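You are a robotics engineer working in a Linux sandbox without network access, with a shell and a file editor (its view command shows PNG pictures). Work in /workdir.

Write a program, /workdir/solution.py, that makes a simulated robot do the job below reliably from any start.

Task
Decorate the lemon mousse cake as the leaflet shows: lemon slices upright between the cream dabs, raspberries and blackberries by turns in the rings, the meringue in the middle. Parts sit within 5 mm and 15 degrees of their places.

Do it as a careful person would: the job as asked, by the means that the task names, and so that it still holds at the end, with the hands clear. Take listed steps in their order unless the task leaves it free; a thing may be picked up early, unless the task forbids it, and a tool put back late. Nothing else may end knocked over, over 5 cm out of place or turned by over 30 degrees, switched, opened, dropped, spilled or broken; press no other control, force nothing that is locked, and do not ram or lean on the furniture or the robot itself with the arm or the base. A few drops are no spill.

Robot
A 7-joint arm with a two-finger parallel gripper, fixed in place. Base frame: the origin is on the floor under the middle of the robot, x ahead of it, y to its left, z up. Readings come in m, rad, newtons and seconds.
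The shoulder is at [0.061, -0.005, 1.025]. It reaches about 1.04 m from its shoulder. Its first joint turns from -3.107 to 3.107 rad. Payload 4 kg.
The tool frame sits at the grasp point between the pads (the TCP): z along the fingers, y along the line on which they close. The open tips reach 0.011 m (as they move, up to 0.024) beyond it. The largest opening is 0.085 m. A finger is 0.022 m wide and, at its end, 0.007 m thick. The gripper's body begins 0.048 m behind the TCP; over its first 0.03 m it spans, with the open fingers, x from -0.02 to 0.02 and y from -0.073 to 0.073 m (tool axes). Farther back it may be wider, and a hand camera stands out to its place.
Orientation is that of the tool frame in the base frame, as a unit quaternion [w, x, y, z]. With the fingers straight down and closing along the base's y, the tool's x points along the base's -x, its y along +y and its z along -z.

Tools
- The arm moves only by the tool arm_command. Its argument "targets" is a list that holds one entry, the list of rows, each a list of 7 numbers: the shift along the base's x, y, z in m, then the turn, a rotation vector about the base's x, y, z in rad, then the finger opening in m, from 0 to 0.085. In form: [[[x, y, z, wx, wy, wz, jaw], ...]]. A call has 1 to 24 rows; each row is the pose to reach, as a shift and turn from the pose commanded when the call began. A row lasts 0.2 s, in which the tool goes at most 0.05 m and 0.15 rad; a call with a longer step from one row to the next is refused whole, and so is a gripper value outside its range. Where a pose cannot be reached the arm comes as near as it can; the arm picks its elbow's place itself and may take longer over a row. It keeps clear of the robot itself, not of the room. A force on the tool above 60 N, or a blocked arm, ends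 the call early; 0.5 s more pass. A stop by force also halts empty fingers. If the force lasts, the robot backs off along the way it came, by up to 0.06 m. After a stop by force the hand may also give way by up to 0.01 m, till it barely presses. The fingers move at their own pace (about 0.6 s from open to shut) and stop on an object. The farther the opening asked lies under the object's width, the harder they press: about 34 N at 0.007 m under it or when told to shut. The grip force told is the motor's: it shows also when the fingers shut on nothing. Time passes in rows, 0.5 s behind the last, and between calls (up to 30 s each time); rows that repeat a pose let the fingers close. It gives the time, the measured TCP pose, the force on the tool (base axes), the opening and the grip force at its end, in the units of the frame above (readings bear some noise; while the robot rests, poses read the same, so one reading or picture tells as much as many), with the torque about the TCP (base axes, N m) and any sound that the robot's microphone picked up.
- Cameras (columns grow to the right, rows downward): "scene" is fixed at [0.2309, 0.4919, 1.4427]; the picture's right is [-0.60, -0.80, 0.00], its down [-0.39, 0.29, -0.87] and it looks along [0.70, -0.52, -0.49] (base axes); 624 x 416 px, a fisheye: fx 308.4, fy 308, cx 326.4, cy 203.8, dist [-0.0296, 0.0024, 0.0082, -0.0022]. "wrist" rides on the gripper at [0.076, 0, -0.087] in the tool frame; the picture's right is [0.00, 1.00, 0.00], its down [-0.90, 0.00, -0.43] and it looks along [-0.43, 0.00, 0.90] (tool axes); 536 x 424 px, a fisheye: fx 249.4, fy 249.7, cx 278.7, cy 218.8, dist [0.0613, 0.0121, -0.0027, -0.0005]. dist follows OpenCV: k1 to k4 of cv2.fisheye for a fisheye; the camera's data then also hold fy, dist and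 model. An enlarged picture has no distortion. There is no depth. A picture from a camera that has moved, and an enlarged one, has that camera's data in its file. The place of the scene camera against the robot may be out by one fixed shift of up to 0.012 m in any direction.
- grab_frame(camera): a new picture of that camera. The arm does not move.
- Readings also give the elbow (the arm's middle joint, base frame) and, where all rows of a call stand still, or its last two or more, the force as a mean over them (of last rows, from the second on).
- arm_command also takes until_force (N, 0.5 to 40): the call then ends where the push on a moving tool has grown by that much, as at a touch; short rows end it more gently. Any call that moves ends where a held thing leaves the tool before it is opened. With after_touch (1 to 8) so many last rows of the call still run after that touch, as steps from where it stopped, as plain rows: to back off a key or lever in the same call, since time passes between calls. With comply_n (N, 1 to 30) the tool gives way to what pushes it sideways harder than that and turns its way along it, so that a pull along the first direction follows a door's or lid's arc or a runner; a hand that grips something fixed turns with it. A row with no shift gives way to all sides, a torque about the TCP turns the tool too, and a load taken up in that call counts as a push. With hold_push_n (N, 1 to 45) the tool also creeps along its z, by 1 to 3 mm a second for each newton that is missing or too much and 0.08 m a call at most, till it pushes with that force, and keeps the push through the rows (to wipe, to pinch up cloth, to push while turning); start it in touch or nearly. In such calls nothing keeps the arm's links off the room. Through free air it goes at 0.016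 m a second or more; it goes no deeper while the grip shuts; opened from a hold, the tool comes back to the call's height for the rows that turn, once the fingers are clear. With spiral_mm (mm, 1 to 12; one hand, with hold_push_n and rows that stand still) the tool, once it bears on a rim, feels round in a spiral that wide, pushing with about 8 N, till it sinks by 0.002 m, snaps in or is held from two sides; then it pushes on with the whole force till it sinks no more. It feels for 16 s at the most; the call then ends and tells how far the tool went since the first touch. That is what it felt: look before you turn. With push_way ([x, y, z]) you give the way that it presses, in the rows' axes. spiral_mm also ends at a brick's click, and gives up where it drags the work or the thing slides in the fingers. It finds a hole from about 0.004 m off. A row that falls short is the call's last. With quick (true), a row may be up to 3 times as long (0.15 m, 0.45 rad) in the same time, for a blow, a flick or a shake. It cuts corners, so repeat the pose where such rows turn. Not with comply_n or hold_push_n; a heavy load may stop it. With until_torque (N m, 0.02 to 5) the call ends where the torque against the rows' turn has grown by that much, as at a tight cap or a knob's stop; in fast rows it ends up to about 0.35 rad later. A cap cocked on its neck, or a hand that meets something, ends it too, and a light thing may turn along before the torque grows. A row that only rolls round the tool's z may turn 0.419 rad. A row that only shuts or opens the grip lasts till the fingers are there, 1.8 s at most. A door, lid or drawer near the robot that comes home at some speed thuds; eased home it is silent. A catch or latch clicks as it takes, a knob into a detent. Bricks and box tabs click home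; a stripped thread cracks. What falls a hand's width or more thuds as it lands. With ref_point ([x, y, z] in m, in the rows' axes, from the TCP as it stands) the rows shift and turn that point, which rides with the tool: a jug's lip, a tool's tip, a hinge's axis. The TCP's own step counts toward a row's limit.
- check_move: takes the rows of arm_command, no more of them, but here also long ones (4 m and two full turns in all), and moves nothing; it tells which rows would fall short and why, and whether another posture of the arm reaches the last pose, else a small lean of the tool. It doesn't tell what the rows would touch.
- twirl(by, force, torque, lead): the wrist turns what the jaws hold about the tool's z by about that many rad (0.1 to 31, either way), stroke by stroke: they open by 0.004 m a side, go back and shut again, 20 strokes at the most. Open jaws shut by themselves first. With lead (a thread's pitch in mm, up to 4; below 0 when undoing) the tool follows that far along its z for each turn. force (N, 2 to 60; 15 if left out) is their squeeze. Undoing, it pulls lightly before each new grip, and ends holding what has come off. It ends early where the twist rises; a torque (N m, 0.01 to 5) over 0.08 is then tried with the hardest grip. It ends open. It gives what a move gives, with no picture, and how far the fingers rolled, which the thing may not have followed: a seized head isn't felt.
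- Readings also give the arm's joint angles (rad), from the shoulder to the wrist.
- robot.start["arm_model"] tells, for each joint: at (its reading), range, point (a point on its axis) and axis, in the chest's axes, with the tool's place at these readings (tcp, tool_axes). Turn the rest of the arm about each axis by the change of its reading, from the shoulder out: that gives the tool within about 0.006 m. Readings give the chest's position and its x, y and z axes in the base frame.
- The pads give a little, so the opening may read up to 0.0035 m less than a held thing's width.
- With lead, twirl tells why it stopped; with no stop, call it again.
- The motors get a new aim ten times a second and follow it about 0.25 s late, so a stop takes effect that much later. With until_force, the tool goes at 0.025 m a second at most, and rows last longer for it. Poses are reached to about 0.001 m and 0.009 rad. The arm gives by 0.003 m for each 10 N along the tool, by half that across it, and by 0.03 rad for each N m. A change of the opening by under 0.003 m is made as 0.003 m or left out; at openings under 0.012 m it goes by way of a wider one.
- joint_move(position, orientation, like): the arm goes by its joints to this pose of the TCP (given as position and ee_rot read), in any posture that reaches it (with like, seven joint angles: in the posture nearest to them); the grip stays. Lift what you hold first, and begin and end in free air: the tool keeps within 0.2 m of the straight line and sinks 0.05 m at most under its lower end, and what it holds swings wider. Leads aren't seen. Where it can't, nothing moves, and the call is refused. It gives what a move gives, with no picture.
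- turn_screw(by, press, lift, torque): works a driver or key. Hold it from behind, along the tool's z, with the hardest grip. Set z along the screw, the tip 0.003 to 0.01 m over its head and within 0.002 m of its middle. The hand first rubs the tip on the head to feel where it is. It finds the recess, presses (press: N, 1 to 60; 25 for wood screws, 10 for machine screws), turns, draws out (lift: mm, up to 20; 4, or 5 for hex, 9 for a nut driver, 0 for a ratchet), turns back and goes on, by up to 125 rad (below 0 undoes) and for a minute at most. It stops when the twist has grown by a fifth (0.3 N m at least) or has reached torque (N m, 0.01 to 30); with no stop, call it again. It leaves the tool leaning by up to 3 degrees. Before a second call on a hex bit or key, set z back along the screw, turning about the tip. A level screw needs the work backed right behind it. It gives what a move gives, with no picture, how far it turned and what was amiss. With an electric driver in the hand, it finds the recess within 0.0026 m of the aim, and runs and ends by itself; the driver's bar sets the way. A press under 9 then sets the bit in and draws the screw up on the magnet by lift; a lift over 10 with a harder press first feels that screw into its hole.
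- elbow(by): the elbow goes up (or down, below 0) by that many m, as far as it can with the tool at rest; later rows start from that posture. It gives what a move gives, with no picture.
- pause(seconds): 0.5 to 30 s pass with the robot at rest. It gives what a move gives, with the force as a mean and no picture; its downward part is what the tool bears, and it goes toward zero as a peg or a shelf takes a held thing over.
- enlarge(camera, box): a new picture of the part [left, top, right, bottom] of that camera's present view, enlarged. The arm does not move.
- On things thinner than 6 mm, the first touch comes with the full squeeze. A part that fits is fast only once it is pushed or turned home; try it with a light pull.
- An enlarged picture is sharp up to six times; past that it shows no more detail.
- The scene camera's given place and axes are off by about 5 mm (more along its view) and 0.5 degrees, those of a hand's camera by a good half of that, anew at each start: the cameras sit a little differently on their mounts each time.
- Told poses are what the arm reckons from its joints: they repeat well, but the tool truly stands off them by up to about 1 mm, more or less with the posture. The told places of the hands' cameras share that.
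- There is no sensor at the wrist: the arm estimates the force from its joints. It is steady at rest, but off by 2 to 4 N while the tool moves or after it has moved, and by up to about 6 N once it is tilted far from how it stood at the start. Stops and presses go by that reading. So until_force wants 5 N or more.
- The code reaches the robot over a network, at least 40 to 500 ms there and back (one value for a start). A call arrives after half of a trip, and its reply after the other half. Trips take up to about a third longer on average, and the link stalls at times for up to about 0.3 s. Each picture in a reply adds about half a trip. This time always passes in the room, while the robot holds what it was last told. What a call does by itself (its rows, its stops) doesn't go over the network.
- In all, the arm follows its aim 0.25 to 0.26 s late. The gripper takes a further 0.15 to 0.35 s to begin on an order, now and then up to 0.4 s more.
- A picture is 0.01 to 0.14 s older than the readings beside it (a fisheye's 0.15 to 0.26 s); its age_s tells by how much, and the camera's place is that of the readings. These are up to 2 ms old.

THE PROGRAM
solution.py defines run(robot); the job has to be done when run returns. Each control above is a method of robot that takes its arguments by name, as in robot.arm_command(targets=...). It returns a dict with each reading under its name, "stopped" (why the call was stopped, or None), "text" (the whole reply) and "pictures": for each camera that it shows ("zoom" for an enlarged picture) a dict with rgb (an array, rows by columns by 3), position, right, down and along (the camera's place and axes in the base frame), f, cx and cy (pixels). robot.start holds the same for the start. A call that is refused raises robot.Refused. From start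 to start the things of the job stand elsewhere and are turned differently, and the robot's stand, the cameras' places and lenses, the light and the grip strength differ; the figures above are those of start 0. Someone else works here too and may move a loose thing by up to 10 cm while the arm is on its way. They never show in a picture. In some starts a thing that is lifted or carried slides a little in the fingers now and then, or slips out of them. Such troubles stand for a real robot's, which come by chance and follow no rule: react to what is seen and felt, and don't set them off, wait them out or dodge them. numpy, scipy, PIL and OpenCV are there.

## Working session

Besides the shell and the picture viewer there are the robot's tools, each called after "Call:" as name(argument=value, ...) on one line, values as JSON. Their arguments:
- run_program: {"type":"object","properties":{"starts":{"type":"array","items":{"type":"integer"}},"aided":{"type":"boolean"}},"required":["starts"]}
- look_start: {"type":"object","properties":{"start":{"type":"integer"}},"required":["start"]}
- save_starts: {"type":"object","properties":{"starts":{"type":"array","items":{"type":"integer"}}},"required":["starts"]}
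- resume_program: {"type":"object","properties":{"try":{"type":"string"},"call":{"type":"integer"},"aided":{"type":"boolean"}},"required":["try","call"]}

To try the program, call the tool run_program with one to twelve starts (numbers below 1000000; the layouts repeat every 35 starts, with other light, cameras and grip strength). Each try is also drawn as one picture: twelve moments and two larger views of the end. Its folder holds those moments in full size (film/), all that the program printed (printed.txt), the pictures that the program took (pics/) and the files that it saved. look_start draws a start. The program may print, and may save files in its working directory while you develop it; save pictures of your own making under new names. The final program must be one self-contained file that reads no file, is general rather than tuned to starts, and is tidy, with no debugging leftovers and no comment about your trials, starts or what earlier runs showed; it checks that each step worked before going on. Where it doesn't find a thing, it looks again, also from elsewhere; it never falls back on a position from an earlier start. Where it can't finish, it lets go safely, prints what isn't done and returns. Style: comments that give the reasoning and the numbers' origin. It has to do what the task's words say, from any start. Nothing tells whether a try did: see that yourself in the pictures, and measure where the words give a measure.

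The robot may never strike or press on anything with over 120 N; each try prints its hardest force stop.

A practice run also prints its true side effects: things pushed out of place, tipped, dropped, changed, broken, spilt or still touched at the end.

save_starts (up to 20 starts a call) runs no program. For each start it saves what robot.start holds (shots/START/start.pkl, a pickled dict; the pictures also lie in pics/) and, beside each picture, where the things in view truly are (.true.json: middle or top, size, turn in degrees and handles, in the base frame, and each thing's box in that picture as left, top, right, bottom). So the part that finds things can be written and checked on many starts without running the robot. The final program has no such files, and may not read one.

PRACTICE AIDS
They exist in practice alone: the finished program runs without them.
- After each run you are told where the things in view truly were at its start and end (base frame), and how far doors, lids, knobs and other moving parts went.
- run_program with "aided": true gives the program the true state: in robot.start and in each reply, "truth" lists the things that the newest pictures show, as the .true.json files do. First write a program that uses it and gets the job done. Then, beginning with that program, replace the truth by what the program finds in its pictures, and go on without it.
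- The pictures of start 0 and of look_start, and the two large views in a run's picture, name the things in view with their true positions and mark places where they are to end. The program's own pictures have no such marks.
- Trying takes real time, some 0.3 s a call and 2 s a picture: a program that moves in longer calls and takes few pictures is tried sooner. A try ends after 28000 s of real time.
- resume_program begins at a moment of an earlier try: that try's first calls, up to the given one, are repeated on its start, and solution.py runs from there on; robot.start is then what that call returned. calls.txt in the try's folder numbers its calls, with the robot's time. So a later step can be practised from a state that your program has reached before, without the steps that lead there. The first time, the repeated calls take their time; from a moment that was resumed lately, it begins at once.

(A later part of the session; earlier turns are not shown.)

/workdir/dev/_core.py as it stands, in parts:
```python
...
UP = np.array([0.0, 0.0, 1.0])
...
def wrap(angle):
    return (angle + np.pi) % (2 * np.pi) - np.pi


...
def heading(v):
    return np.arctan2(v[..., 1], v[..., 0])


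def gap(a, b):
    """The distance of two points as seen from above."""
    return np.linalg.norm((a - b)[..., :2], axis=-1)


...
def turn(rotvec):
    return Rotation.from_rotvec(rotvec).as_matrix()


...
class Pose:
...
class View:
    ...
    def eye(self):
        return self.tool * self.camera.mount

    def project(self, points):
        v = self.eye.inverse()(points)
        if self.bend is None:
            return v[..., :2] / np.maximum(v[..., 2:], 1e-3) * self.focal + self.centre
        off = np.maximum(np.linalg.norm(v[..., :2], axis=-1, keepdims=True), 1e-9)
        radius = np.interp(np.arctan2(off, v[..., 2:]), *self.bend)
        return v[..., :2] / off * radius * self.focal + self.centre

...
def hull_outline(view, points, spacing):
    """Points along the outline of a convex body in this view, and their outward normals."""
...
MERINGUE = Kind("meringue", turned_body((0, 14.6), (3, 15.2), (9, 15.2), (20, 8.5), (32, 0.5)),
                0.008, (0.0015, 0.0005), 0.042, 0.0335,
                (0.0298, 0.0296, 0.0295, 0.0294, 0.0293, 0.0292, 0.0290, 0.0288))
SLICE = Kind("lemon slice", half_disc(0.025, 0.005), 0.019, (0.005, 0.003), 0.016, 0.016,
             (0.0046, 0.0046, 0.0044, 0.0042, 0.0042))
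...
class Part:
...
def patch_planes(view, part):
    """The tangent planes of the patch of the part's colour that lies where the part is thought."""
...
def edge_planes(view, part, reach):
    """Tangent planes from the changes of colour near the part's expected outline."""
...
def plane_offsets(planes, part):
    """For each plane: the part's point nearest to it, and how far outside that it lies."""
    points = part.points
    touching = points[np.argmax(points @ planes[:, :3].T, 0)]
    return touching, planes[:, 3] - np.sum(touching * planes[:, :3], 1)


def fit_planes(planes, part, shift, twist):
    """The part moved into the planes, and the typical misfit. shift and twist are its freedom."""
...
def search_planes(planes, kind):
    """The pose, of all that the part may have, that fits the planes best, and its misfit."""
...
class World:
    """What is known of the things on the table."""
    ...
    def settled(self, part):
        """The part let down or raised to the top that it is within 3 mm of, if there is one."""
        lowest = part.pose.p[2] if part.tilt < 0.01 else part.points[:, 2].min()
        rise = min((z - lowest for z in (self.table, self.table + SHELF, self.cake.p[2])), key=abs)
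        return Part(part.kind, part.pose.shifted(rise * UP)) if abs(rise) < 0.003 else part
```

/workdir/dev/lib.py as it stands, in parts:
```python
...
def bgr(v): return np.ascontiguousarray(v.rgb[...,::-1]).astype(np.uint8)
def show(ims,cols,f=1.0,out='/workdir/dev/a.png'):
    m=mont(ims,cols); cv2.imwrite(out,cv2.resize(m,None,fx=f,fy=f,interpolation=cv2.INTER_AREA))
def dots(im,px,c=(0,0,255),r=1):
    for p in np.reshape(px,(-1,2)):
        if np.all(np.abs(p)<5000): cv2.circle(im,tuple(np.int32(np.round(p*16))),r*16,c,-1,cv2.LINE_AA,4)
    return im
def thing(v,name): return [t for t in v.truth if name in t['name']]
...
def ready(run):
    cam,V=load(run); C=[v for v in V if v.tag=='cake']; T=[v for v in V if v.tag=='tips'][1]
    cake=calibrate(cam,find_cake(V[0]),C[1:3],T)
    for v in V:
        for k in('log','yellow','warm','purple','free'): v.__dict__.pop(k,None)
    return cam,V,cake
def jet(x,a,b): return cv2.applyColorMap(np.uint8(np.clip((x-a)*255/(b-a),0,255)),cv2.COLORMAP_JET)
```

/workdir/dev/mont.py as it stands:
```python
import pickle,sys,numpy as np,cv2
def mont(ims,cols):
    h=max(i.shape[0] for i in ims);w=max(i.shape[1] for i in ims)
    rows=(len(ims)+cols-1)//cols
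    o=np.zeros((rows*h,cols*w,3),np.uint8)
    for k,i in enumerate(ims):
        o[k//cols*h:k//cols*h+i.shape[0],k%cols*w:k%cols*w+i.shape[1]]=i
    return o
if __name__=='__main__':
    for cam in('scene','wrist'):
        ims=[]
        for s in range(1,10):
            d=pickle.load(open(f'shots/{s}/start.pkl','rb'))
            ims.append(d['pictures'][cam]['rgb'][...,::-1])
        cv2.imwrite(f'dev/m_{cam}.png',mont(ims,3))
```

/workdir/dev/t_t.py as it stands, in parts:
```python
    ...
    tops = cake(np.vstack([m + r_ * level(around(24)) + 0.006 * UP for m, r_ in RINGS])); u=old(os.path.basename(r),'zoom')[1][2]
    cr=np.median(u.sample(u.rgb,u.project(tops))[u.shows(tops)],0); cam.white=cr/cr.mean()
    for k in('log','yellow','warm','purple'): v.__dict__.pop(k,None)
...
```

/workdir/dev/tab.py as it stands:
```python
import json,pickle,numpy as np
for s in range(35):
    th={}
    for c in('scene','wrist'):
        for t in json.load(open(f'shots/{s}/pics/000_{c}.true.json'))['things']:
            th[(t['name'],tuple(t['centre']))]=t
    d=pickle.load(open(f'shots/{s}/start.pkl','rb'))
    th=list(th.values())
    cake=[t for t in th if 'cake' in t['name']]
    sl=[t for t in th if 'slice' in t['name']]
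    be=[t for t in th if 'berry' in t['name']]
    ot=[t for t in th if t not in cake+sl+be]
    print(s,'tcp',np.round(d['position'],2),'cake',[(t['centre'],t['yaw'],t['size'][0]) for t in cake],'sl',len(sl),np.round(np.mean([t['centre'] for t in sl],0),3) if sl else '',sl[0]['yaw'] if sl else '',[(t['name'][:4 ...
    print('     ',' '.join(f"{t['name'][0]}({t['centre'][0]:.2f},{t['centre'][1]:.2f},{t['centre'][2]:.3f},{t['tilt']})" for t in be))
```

View /workdir/start0/pics/000_scene.png

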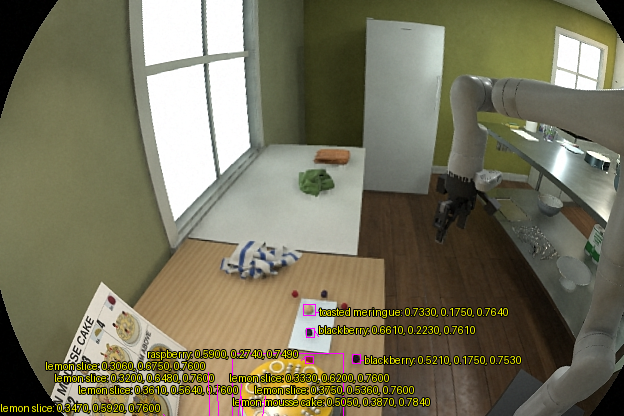

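View /workdir/start0/pics/000_wrist.png

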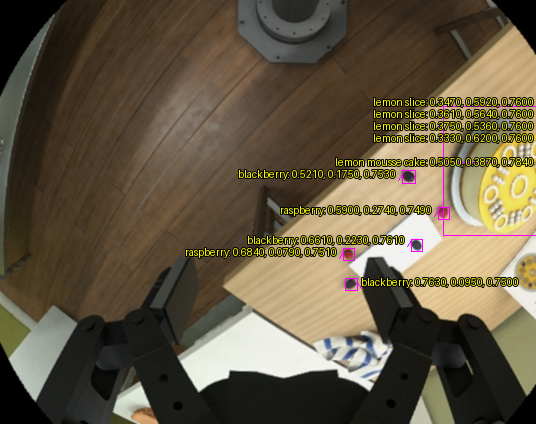

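```bash
cd /workdir && python dev/tab.py | cut -c1-260 | head -24; ls runs/002_start1/pics runs/004_start3/pics | head -60; cd dev; sed -i 's/    cr=np.median(u.sample(u.rgb,u.project(tops))\[u.shows(tops)\],0); cam.white=cr\/cr.mean()/    cr=np.median(v.sample(v.rgb,v.project(tops))[v.shows(tops)],0); cam.white=(cr\/cr.mean())**0.3/' t_t.py; python t_t.py
```

```text
0 tcp [ 0.49 -0.06  1.07] cake [([0.505, 0.387, 0.784], -46.0, 0.233)] sl 6 [0.34  0.606 0.76 ] -154.0 [('toas', [0.733, 0.175, 0.764])]
      r(0.59,0.27,0.749,122) b(0.76,0.10,0.750,90) r(0.68,0.08,0.751,0) b(0.52,0.17,0.753,0) b(0.66,0.22,0.761,0)
1 tcp [0.15 0.34 1.1 ] cake [([0.585, 0.345, 0.784], -34.0, 0.233)] sl 7 [0.373 0.501 0.758] -135.0 [('toas', [0.811, 0.093, 0.764])]
      r(0.73,0.14,0.758,0) b(0.66,0.10,0.753,0) r(0.84,0.05,0.751,0) b(0.64,0.14,0.753,0) r(0.88,0.10,0.751,0) b(0.73,0.21,0.760,0)
2 tcp [ 0.51 -0.12  1.02] cake [([0.54, 0.275, 0.784], 32.0, 0.233)] sl 6 [0.356 0.478 0.76 ] -142.0 [('toas', [0.769, 0.069, 0.764])]
      r(0.71,0.11,0.759,0) b(0.77,0.14,0.750,90) r(0.74,0.17,0.750,90) b(0.60,0.10,0.753,0) r(0.68,0.14,0.759,0) b(0.64,0.06,0.753,0) c(0.72,0.08,0.744,0)
3 tcp [0.31 0.34 1.05] cake [([0.591, 0.334, 0.784], -47.0, 0.233)] sl 7 [0.375 0.5   0.758] -162.0 [('toas', [0.843, 0.11, 0.764])]
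      r(0.71,0.12,0.759,0) b(0.80,0.20,0.750,90) r(0.88,0.10,0.759,0) r(0.63,0.14,0.751,0) b(0.77,0.00,0.753,0)
4 tcp [0.06 0.47 1.04] cake [([0.496, 0.388, 0.784], -51.0, 0.233)] sl 7 [0.279 0.544 0.758] -122.0 [('toas', [0.739, 0.187, 0.764])]
      r(0.70,0.07,0.751,0) b(0.59,0.25,0.753,0) r(0.62,0.20,0.758,0) b(0.82,0.15,0.750,90) r(0.68,0.13,0.758,0) b(0.77,0.14,0.760,0)
5 tcp [ 0.44 -0.14  1.07] cake [([0.543, 0.237, 0.784], -45.0, 0.233)] sl 6 [0.311 0.432 0.76 ] -148.0 [('toas', [0.733, 0.033, 0.764])]
      r(0.68,0.04,0.759,0) b(0.65,-0.02,0.750,90) r(0.80,0.04,0.751,0) b(0.75,-0.04,0.750,90) r(0.58,0.05,0.751,0) b(0.71,0.08,0.761,0) c(0.68,0.05,0.744,0)
6 tcp [0.13 0.44 1.05] cake [([0.474, 0.367, 0.784], 155.0, 0.233)] sl 7 [0.256 0.519 0.758] -134.0 [('toas', [0.686, 0.144, 0.764])]
      r(0.60,0.20,0.759,0) b(0.65,0.19,0.761,0) r(0.73,0.17,0.751,0) b(0.67,0.07,0.761,0) r(0.59,0.10,0.751,0) b(0.65,0.26,0.750,90)
7 tcp [0.35 0.3  1.02] cake [([0.514, 0.18, 0.784], -35.0, 0.233)] sl 7 [0.338 0.395 0.758] -135.0 [('toas', [0.769, -0.002, 0.764])]
      r(0.69,-0.01,0.759,0) b(0.65,0.07,0.761,0) r(0.69,-0.07,0.751,0) b(0.67,0.14,0.750,90) b(0.73,0.10,0.753,0)
8 tcp [ 0.46 -0.    1.05] cake [([0.581, 0.4, 0.784], -35.0, 0.233)] sl 6 [0.409 0.606 0.76 ] -144.0 [('toas', [0.804, 0.175, 0.764])]
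      r(0.70,0.14,0.751,0) b(0.64,0.20,0.753,0) r(0.73,0.29,0.759,0) b(0.78,0.06,0.753,0) r(0.86,0.19,0.751,0) b(0.67,0.28,0.750,118)
9 tcp [0.34 0.31 1.09] cake [([0.513, 0.43, 0.784], -143.0, 0.233)] sl 7 [0.303 0.571 0.758] -135.0 [('toas', [0.733, 0.175, 0.764])]
      r(0.60,0.23,0.759,0) b(0.68,0.31,0.753,0) r(0.68,0.16,0.759,0) b(0.64,0.12,0.753,0) r(0.64,0.21,0.759,0) b(0.68,0.08,0.750,90)
10 tcp [0.31 0.3  1.12] cake [([0.413, 0.457, 0.784], -43.0, 0.233)] sl 6 [0.197 0.607 0.76 ] -135.0 [('toas', [0.625, 0.205, 0.764])]
      r(0.66,0.13,0.750,90) b(0.61,0.30,0.753,0) r(0.64,0.27,0.751,0) b(0.50,0.22,0.760,0) r(0.55,0.28,0.758,0) b(0.71,0.20,0.753,0)
11 tcp [ 0.52 -0.08  1.04] cake [([0.536, 0.303, 0.784], -61.0, 0.233)] sl 6 [0.338 0.465 0.76 ] -135.0 [('toas', [0.773, 0.075, 0.764])]
      r(0.69,0.14,0.759,0) b(0.73,-0.04,0.750,90) r(0.63,0.14,0.751,0) b(0.75,0.03,0.761,0) r(0.69,0.20,0.751,0) b(0.67,0.07,0.761,0) c(0.72,0.08,0.744,0)
runs/002_start1/pics:
000_scene.json
000_scene.png
000_wrist.json
000_wrist.png

runs/004_start3/pics:
000_scene.json
000_scene.png
000_wrist.json
000_wrist.png
001_zoom.json
001_zoom.png
002_zoom.json
002_zoom.png
003_zoom.json
003_zoom.png
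004_zoom.json
004_zoom.png
006_zoom.json
006_zoom.png
009_zoom.json
009_zoom.png
011_zoom.json
011_zoom.png
013_zoom.json
013_zoom.png
018_zoom.json
018_zoom.png
012_start0survey 0.48s merin 1/1 [0] lemon 6/6 [5, 2, 2, 3, 3, 2] raspb 3/3 [3, 0, 4] black 3/3 [3, 4, 2] leaf None
012_start0survey2 0.45s merin 1/1 [1] lemon 6/6 [5, 3, 4, 3, 2, 2] raspb 3/3 [2, 0, 3] black 2/3 [3, 4] leaf 0.42
012_start17survey 0.35s merin 1/1 [1] lemon 6/6 [1, 1, 1, 3, 3, 3] raspb 3/3 [4, 2, 5] black 3/3 [2, 1, 2] leaf None
012_start17survey2 0.36s merin 1/1 [0] lemon 6/6 [3, 5, 2, 1, 2, 1] raspb 3/3 [2, 4, 5] black 3/3 [2, 1, 2] leaf 0.41
012_start23survey 0.32s merin 1/1 [1] lemon 6/6 [1, 2, 1, 1, 2, 4] raspb 3/3 [4, 2, 3] black 3/3 [3, 2, 1] leaf 0.39
012_start23survey2 0.32s merin 1/1 [0] lemon 6/6 [1, 2, 1, 2, 3, 2] raspb 3/3 [4, 3, 3] black 3/3 [2, 2, 1] leaf 0.42
012_start25survey 0.52s merin 1/1 [1] lemon 9/6 [2, 5, 2, 15, 14, 15, 6, 9, 8] raspb 3/3 [6, 7, 2] black 3/3 [3, 4, 2] leaf 0.41
012_start25survey2 0.52s merin 1/1 [1] lemon 0/6 [] raspb 3/3 [6, 7, 1] black 3/3 [1, 3, 2] leaf 0.42
009_start1 0.35s merin 1/1 [2] lemon 6/6 [3, 3, 3, 3, 3, 4] raspb 3/3 [4, 3, 3] black 3/3 [3, 2, 2] leaf 0.41
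09_start10 0.50s merin 1/1 [1] lemon 3/6 [294, 283, 281] raspb 3/3 [3, 1, 6] black 3/3 [4, 2, 2] leaf 0.34
009_start2 0.35s merin 1/1 [3] lemon 7/6 [4, 4, 5, 3, 15, 4, 6] raspb 3/3 [4, 2, 2] black 3/3 [5, 6, 5] leaf 0.22
009_start4 0.34s merin 1/1 [5] lemon 0/6 [] raspb 3/3 [7, 5, 2] black 3/3 [1, 10, 3] leaf 0.32
009_start6 0.26s merin 1/1 [3] lemon 0/6 [] raspb 3/3 [6, 1, 7] black 3/3 [3, 2, 0] leaf 0.34
009_start7 0.32s merin 2/1 [40, 5] lemon 1/5 [482] raspb 3/3 [9, 4, 9] black 3/3 [6, 3, 3] leaf 0.41
009_start8 0.35s merin 1/1 [4] lemon 6/6 [2, 2, 2, 3, 2, 2] raspb 3/3 [1, 4, 1] black 3/3 [2, 1, 1] leaf None
009_start9 0.36s merin 1/1 [2] lemon 6/6 [2, 5, 4, 4, 6, 5] raspb 3/3 [0, 0, 1] black 3/3 [4, 6, 4] leaf 0.42
```

View /workdir/dev/a.png

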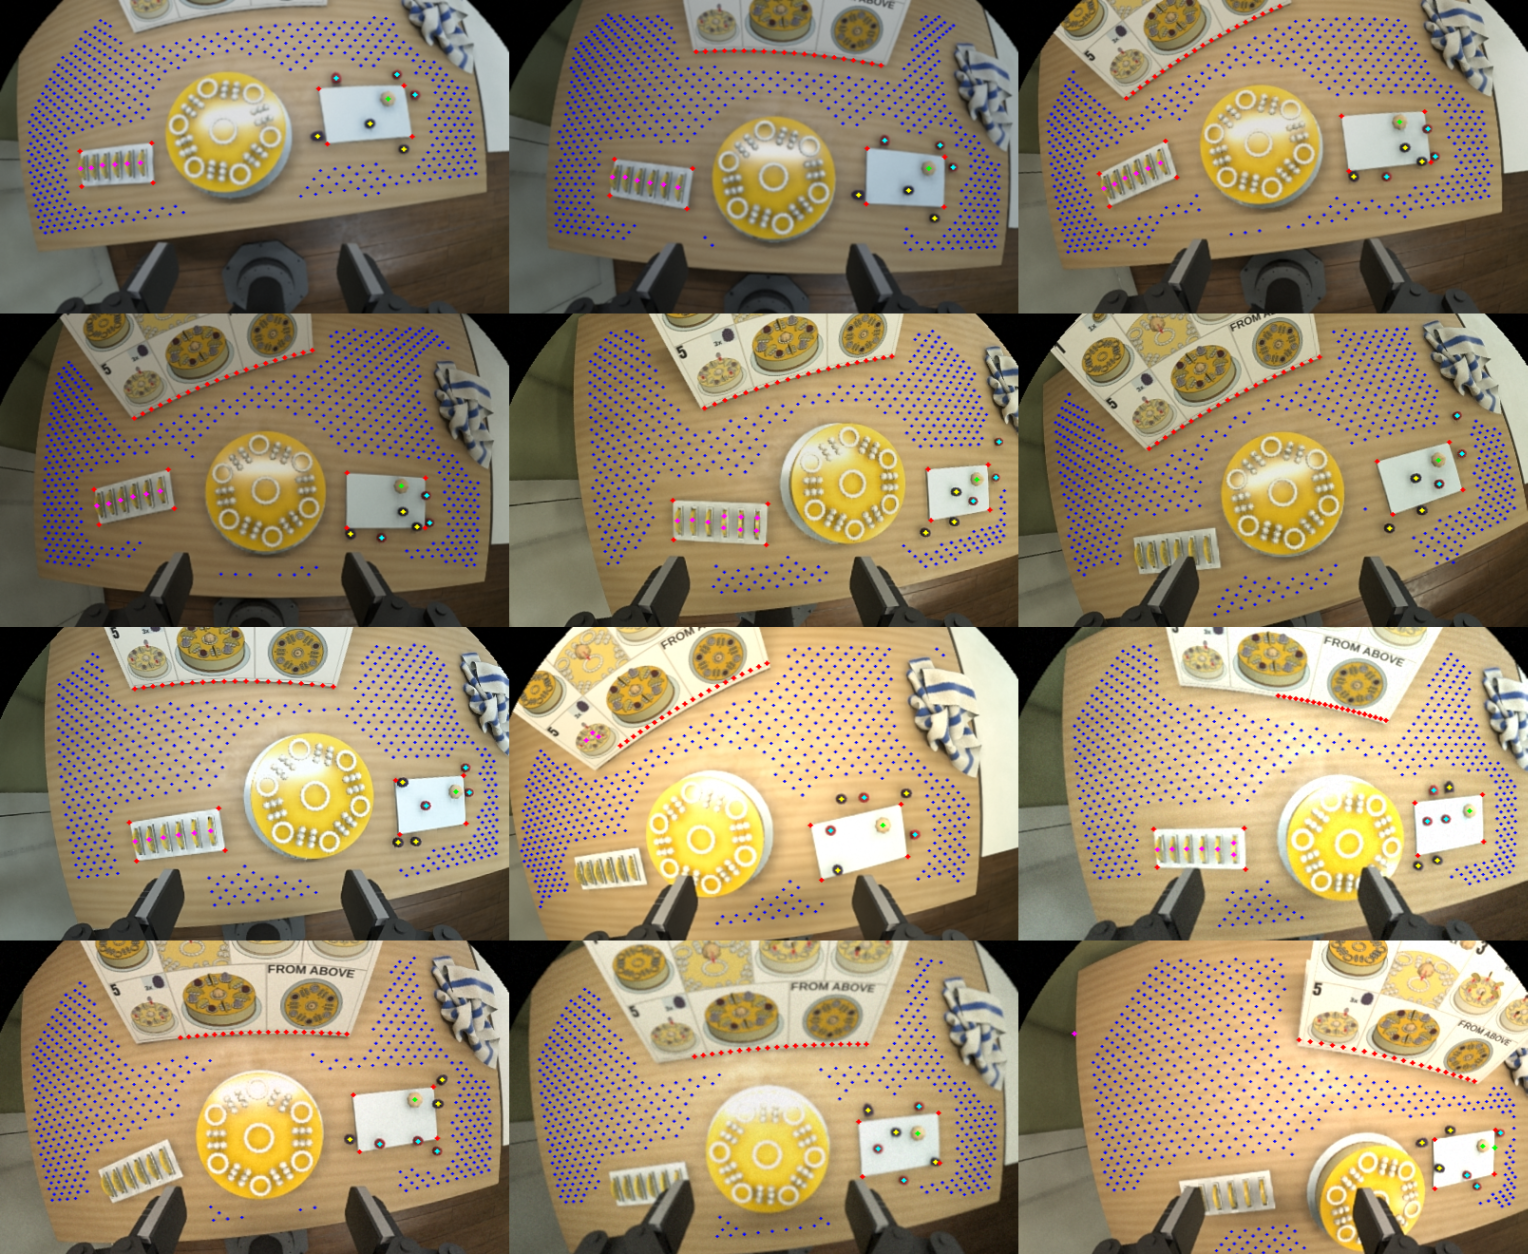

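View /workdir/runs/004_start3/pics/006_zoom.png

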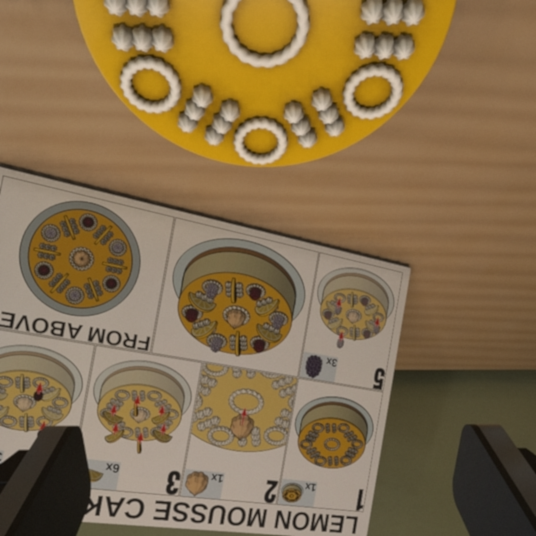

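```bash
cd /workdir/dev && cat > t_m.py <<'E'
from lib import *
ims=[]
for r in ['012_start0','012_start17','012_start23','012_start25']:
    cam,V,cake=ready(r); P=[v for v in V if v.tag.startswith('part ') and 'mering' in v.tag]; a,b=P
    c=np.array(eval(a.tag[a.tag.index('['):])); w=World(cake,np.array([.06,0,1.025]))
    g=Part(MERINGUE,Pose(c-0.016*UP+[.003,-.002,0],np.eye(3)))
    p=g
    for reach in(.006,.003,.002):
        pl=np.vstack([edge_planes(v,p,reach) for v in P]); p,m=fit_planes(pl,p,[.01,.01,0],[0,0,0])
    q,m2=fit_planes(pl,p,[.01]*3,[.2,.2,0])
    print(r,'edge',np.round((p.pose.p-c)*1e3,1),len(pl),'%.2f'%(m*1e3),'free',np.round((q.pose.p-c)*1e3,1),'%.0f %.2f'%(np.degrees(q.tilt),m2*1e3),'bias',np.median(plane_offsets(pl,p)[1])*1e3)
    for v in P:
        im=bgr(v); dots(im,v.project(hull_outline(v,p.points,.002)[0])); u=v.project(p.middle).astype(int)
        ims.append(cv2.resize(im[u[1]-90:u[1]+90,u[0]-90:u[0]+90],None,fx=1.5,fy=1.5))
    # slices
    P=[v for v in V if v.tag.startswith('part lemon')]
    for a,b in zip(P[::2],P[1::2]):
        c=np.array(eval(a.tag[a.tag.index('['):])); t=min([t for t in thing(a,'lemon slice')],key=lambda t:gap(np.array(t['centre']),c))
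        g=Part(SLICE,Pose(c-SLICE.middle,np.eye(3))); pl=np.vstack([patch_planes(v,g) for v in(a,b)]); p,m=search_planes(pl,SLICE)
        up=pl[pl[:,2]>-0.06]; u=Part(SLICE,Pose(p.middle-SLICE.middle,turn(heading(p.pose.R[:,0])*UP)))
        u,mu=fit_planes(up,u,[.01]*3,[0,0,.2]); s=w.settled(u); s,ms=fit_planes(up,s,[.01,.01,0],[0,0,.2])
        print('   slice tilt %.0f'%np.degrees(p.tilt),len(up),np.round((u.pose.p-c+[0,0,.012])*1e3,1),np.round((s.pose.p-c+[0,0,.012])*1e3,1),'yaw err %.1f'%np.degrees(wrap(2*(heading(s.pose.R[:,0])-np.radians(t['yaw'])))/2),'%.2f %.2f'%(mu*1e3,ms*1e3))
show(ims,4)
E
python t_m.py
```

```text
012_start0 edge [  1.   -0.8 -16. ] 98 0.69 free [  1.5  -0.6 -15.5] 5 0.64 bias 0.0997548964979389
   slice tilt 13 51 [ 2.   0.8 -2.5] [1.3 0.8 0.2] yaw err -0.1 0.55 0.61
   slice tilt 12 50 [ 1.8 -0.  -2.5] [ 0.9 -0.1  0.2] yaw err 0.2 0.62 0.70
012_start17 edge [  0.3   0.3 -16. ] 98 0.66 free [  0.7   1.2 -15.8] 11 0.61 bias 0.08032581165071107
   slice tilt 16 50 [ 1.2  0.1 -3.4] [ 1.2  0.  -3.4] yaw err -1.2 0.74 0.75
   slice tilt 13 51 [ 0.9  0.8 -2.6] [0.  0.5 0.2] yaw err -0.4 0.59 0.72
012_start23 edge [ -0.1   0.  -16. ] 98 0.68 free [  0.5  -0.8 -14.4] 8 0.65 bias 0.02659380278768886
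   slice tilt 15 51 [ 1.   0.7 -2.2] [0.3 0.5 0.2] yaw err 0.9 0.70 0.78
   slice tilt 14 51 [ 0.9  0.2 -2.2] [ 0.1 -0.1  0.2] yaw err 0.5 0.62 0.71
012_start25 edge [ -0.6   0.7 -16. ] 97 0.75 free [ -0.7   0.  -13.6] 3 0.65 bias 0.15251004631844367
   slice tilt 12 51 [ 1.3  0.8 -2.1] [0.2 0.3 0.7] yaw err -0.7 0.81 0.82
   slice tilt 8 51 [ 0.9  1.4 -1.9] [0.4 1.2 0.7] yaw err -0.5 0.61 0.73
```

View /workdir/dev/a.png

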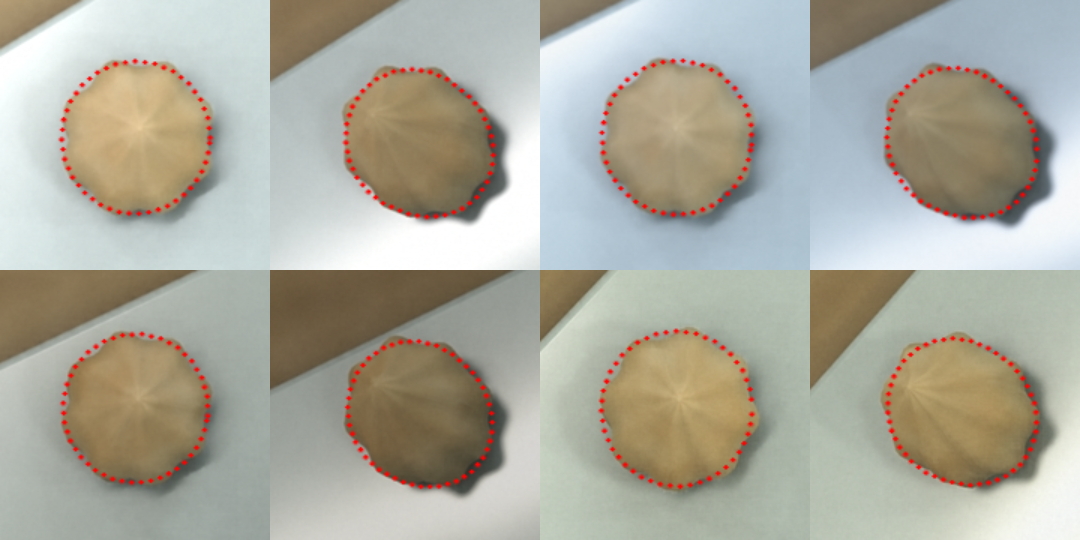

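```bash
cd /workdir/dev && cat > t_m.py <<'E'
from lib import *
ims=[]
for r in ['012_start0','012_start17','012_start25']:
    cam,V,cake=ready(r); w=World(cake,np.array([.06,0,1.025]))
    P=[v for v in V if v.tag.startswith('part lemon')]
    for a,b in list(zip(P[::2],P[1::2]))[:1]:
        c=np.array(eval(a.tag[a.tag.index('['):])); t=min([t for t in thing(a,'lemon slice')],key=lambda t:gap(np.array(t['centre']),c))
        s=Part(SLICE,Pose(np.r_[c[:2],0.7482],turn(np.radians(t['yaw'])*UP)))
        for v in(a,b):
            pl=patch_planes(v,s); o=plane_offsets(pl,s)[1]; n=pl[:,:3]@s.pose.R
            print(' '.join('%d:%.1f'%(np.degrees(heading(k)),1e3*x) for k,x in zip(n,o)))
            u=v.project(s.middle).astype(int); box=np.s_[u[1]-110:u[1]+110,u[0]-110:u[0]+110]
            im=bgr(v); ims.append(cv2.resize(im[box],None,fx=1.6,fy=1.6)); im=jet(v.yellow,0,1); dots(im,v.project(hull_outline(v,s.points,.002)[0]),(255,255,255)); ims.append(cv2.resize(im[box],None,fx=1.6,fy=1.6))
show(ims,4)
E
python t_m.py
```

```text
123:0.1 112:0.0 101:-0.1 90:0.0 78:-0.6 67:-1.1 56:-1.6 45:-1.9 33:-2.3 22:-2.3 11:-2.2 0:-2.0 -10:-2.4 -22:-2.4 -33:-2.2 -44:-2.0 -55:-1.8 -67:-1.2 -78:-0.5 -89:-0.0 -100:0.1 -112:-0.0 -123:0.1 -134:0.2 -146:0.2 -157:0.8 -168:1.3 179:1.7 168:1.4 157:1.1 146:0.8 134:0.4
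129:0.4 117:0.2 106:0.0 95:-0.2 85:-0.3 74:-0.4 63:-1.0 53:-1.6 42:-2.1 31:-2.5 20:-2.6 9:-2.6 -2:-2.5 -13:-2.8 -25:-3.0 -37:-3.0 -49:-3.0 -60:-2.6 -72:-2.0 -83:-1.4 -94:-2.0 -104:-1.5 -114:-0.8 -124:-0.3 -134:0.1 -145:0.4 -156:0.9 -168:1.3 179:1.8 166:1.4 153:1.0 141:0.5
115:-0.3 104:-0.0 93:0.3 82:0.1 71:-0.2 59:-0.5 48:-0.7 37:-0.8 26:-1.0 14:-0.9 3:-0.8 -7:-1.1 -18:-1.4 -29:-1.5 -41:-1.5 -52:-1.4 -63:-1.2 -75:-0.8 -86:-0.6 -97:-0.8 -108:-1.1 -120:-1.3 -131:-1.3 -142:-1.4 -154:-1.4 -165:-1.0 -176:-0.6 171:-0.6 160:-0.7 149:-0.6 138:-0.5 127:-0.4
121:-0.1 110:-0.0 99:-0.1 88:-0.3 77:0.2 67:-0.1 56:-0.7 45:-1.2 34:-1.5 24:-1.8 12:-1.6 1:-1.3 -10:-1.5 -21:-1.8 -33:-2.0 -45:-2.1 -56:-2.1 -68:-2.0 -79:-1.7 -90:-1.9 -101:-2.6 -111:-2.2 -121:-1.8 -131:-1.5 -142:-1.1 -153:-0.9 -164:-0.3 -176:0.4 170:0.3 158:0.0 145:-0.2 133:-0.1
100:-0.5 89:-0.2 78:-1.2 66:-1.5 55:-1.8 44:-2.0 33:-2.0 22:-2.0 10:-1.9 0:-1.4 -11:-1.5 -22:-1.4 -34:-1.4 -45:-1.0 -56:-0.6 -67:-0.1 -79:0.3 -90:0.7 -101:0.2 -112:0.1 -123:0.1 -135:0.1 -146:0.1 -157:0.1 -169:0.1 179:0.4 167:0.0 156:-0.2 145:-0.4 134:-0.5 122:-0.5 111:-0.5
105:0.2 94:0.0 84:-0.2 73:-0.2 62:-0.7 52:-1.4 41:-1.6 30:-1.8 19:-1.9 8:-1.9 -3:-1.7 -14:-1.9 -26:-2.0 -38:-2.0 -50:-2.0 -61:-1.9 -73:-1.7 -84:-1.1 -95:-2.7 -105:-2.1 -115:-1.6 -125:-1.2 -135:-0.8 -146:-0.5 -157:-0.2 -169:0.2 178:0.6 165:0.4 153:0.5 140:0.6 128:0.6 116:0.5
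```

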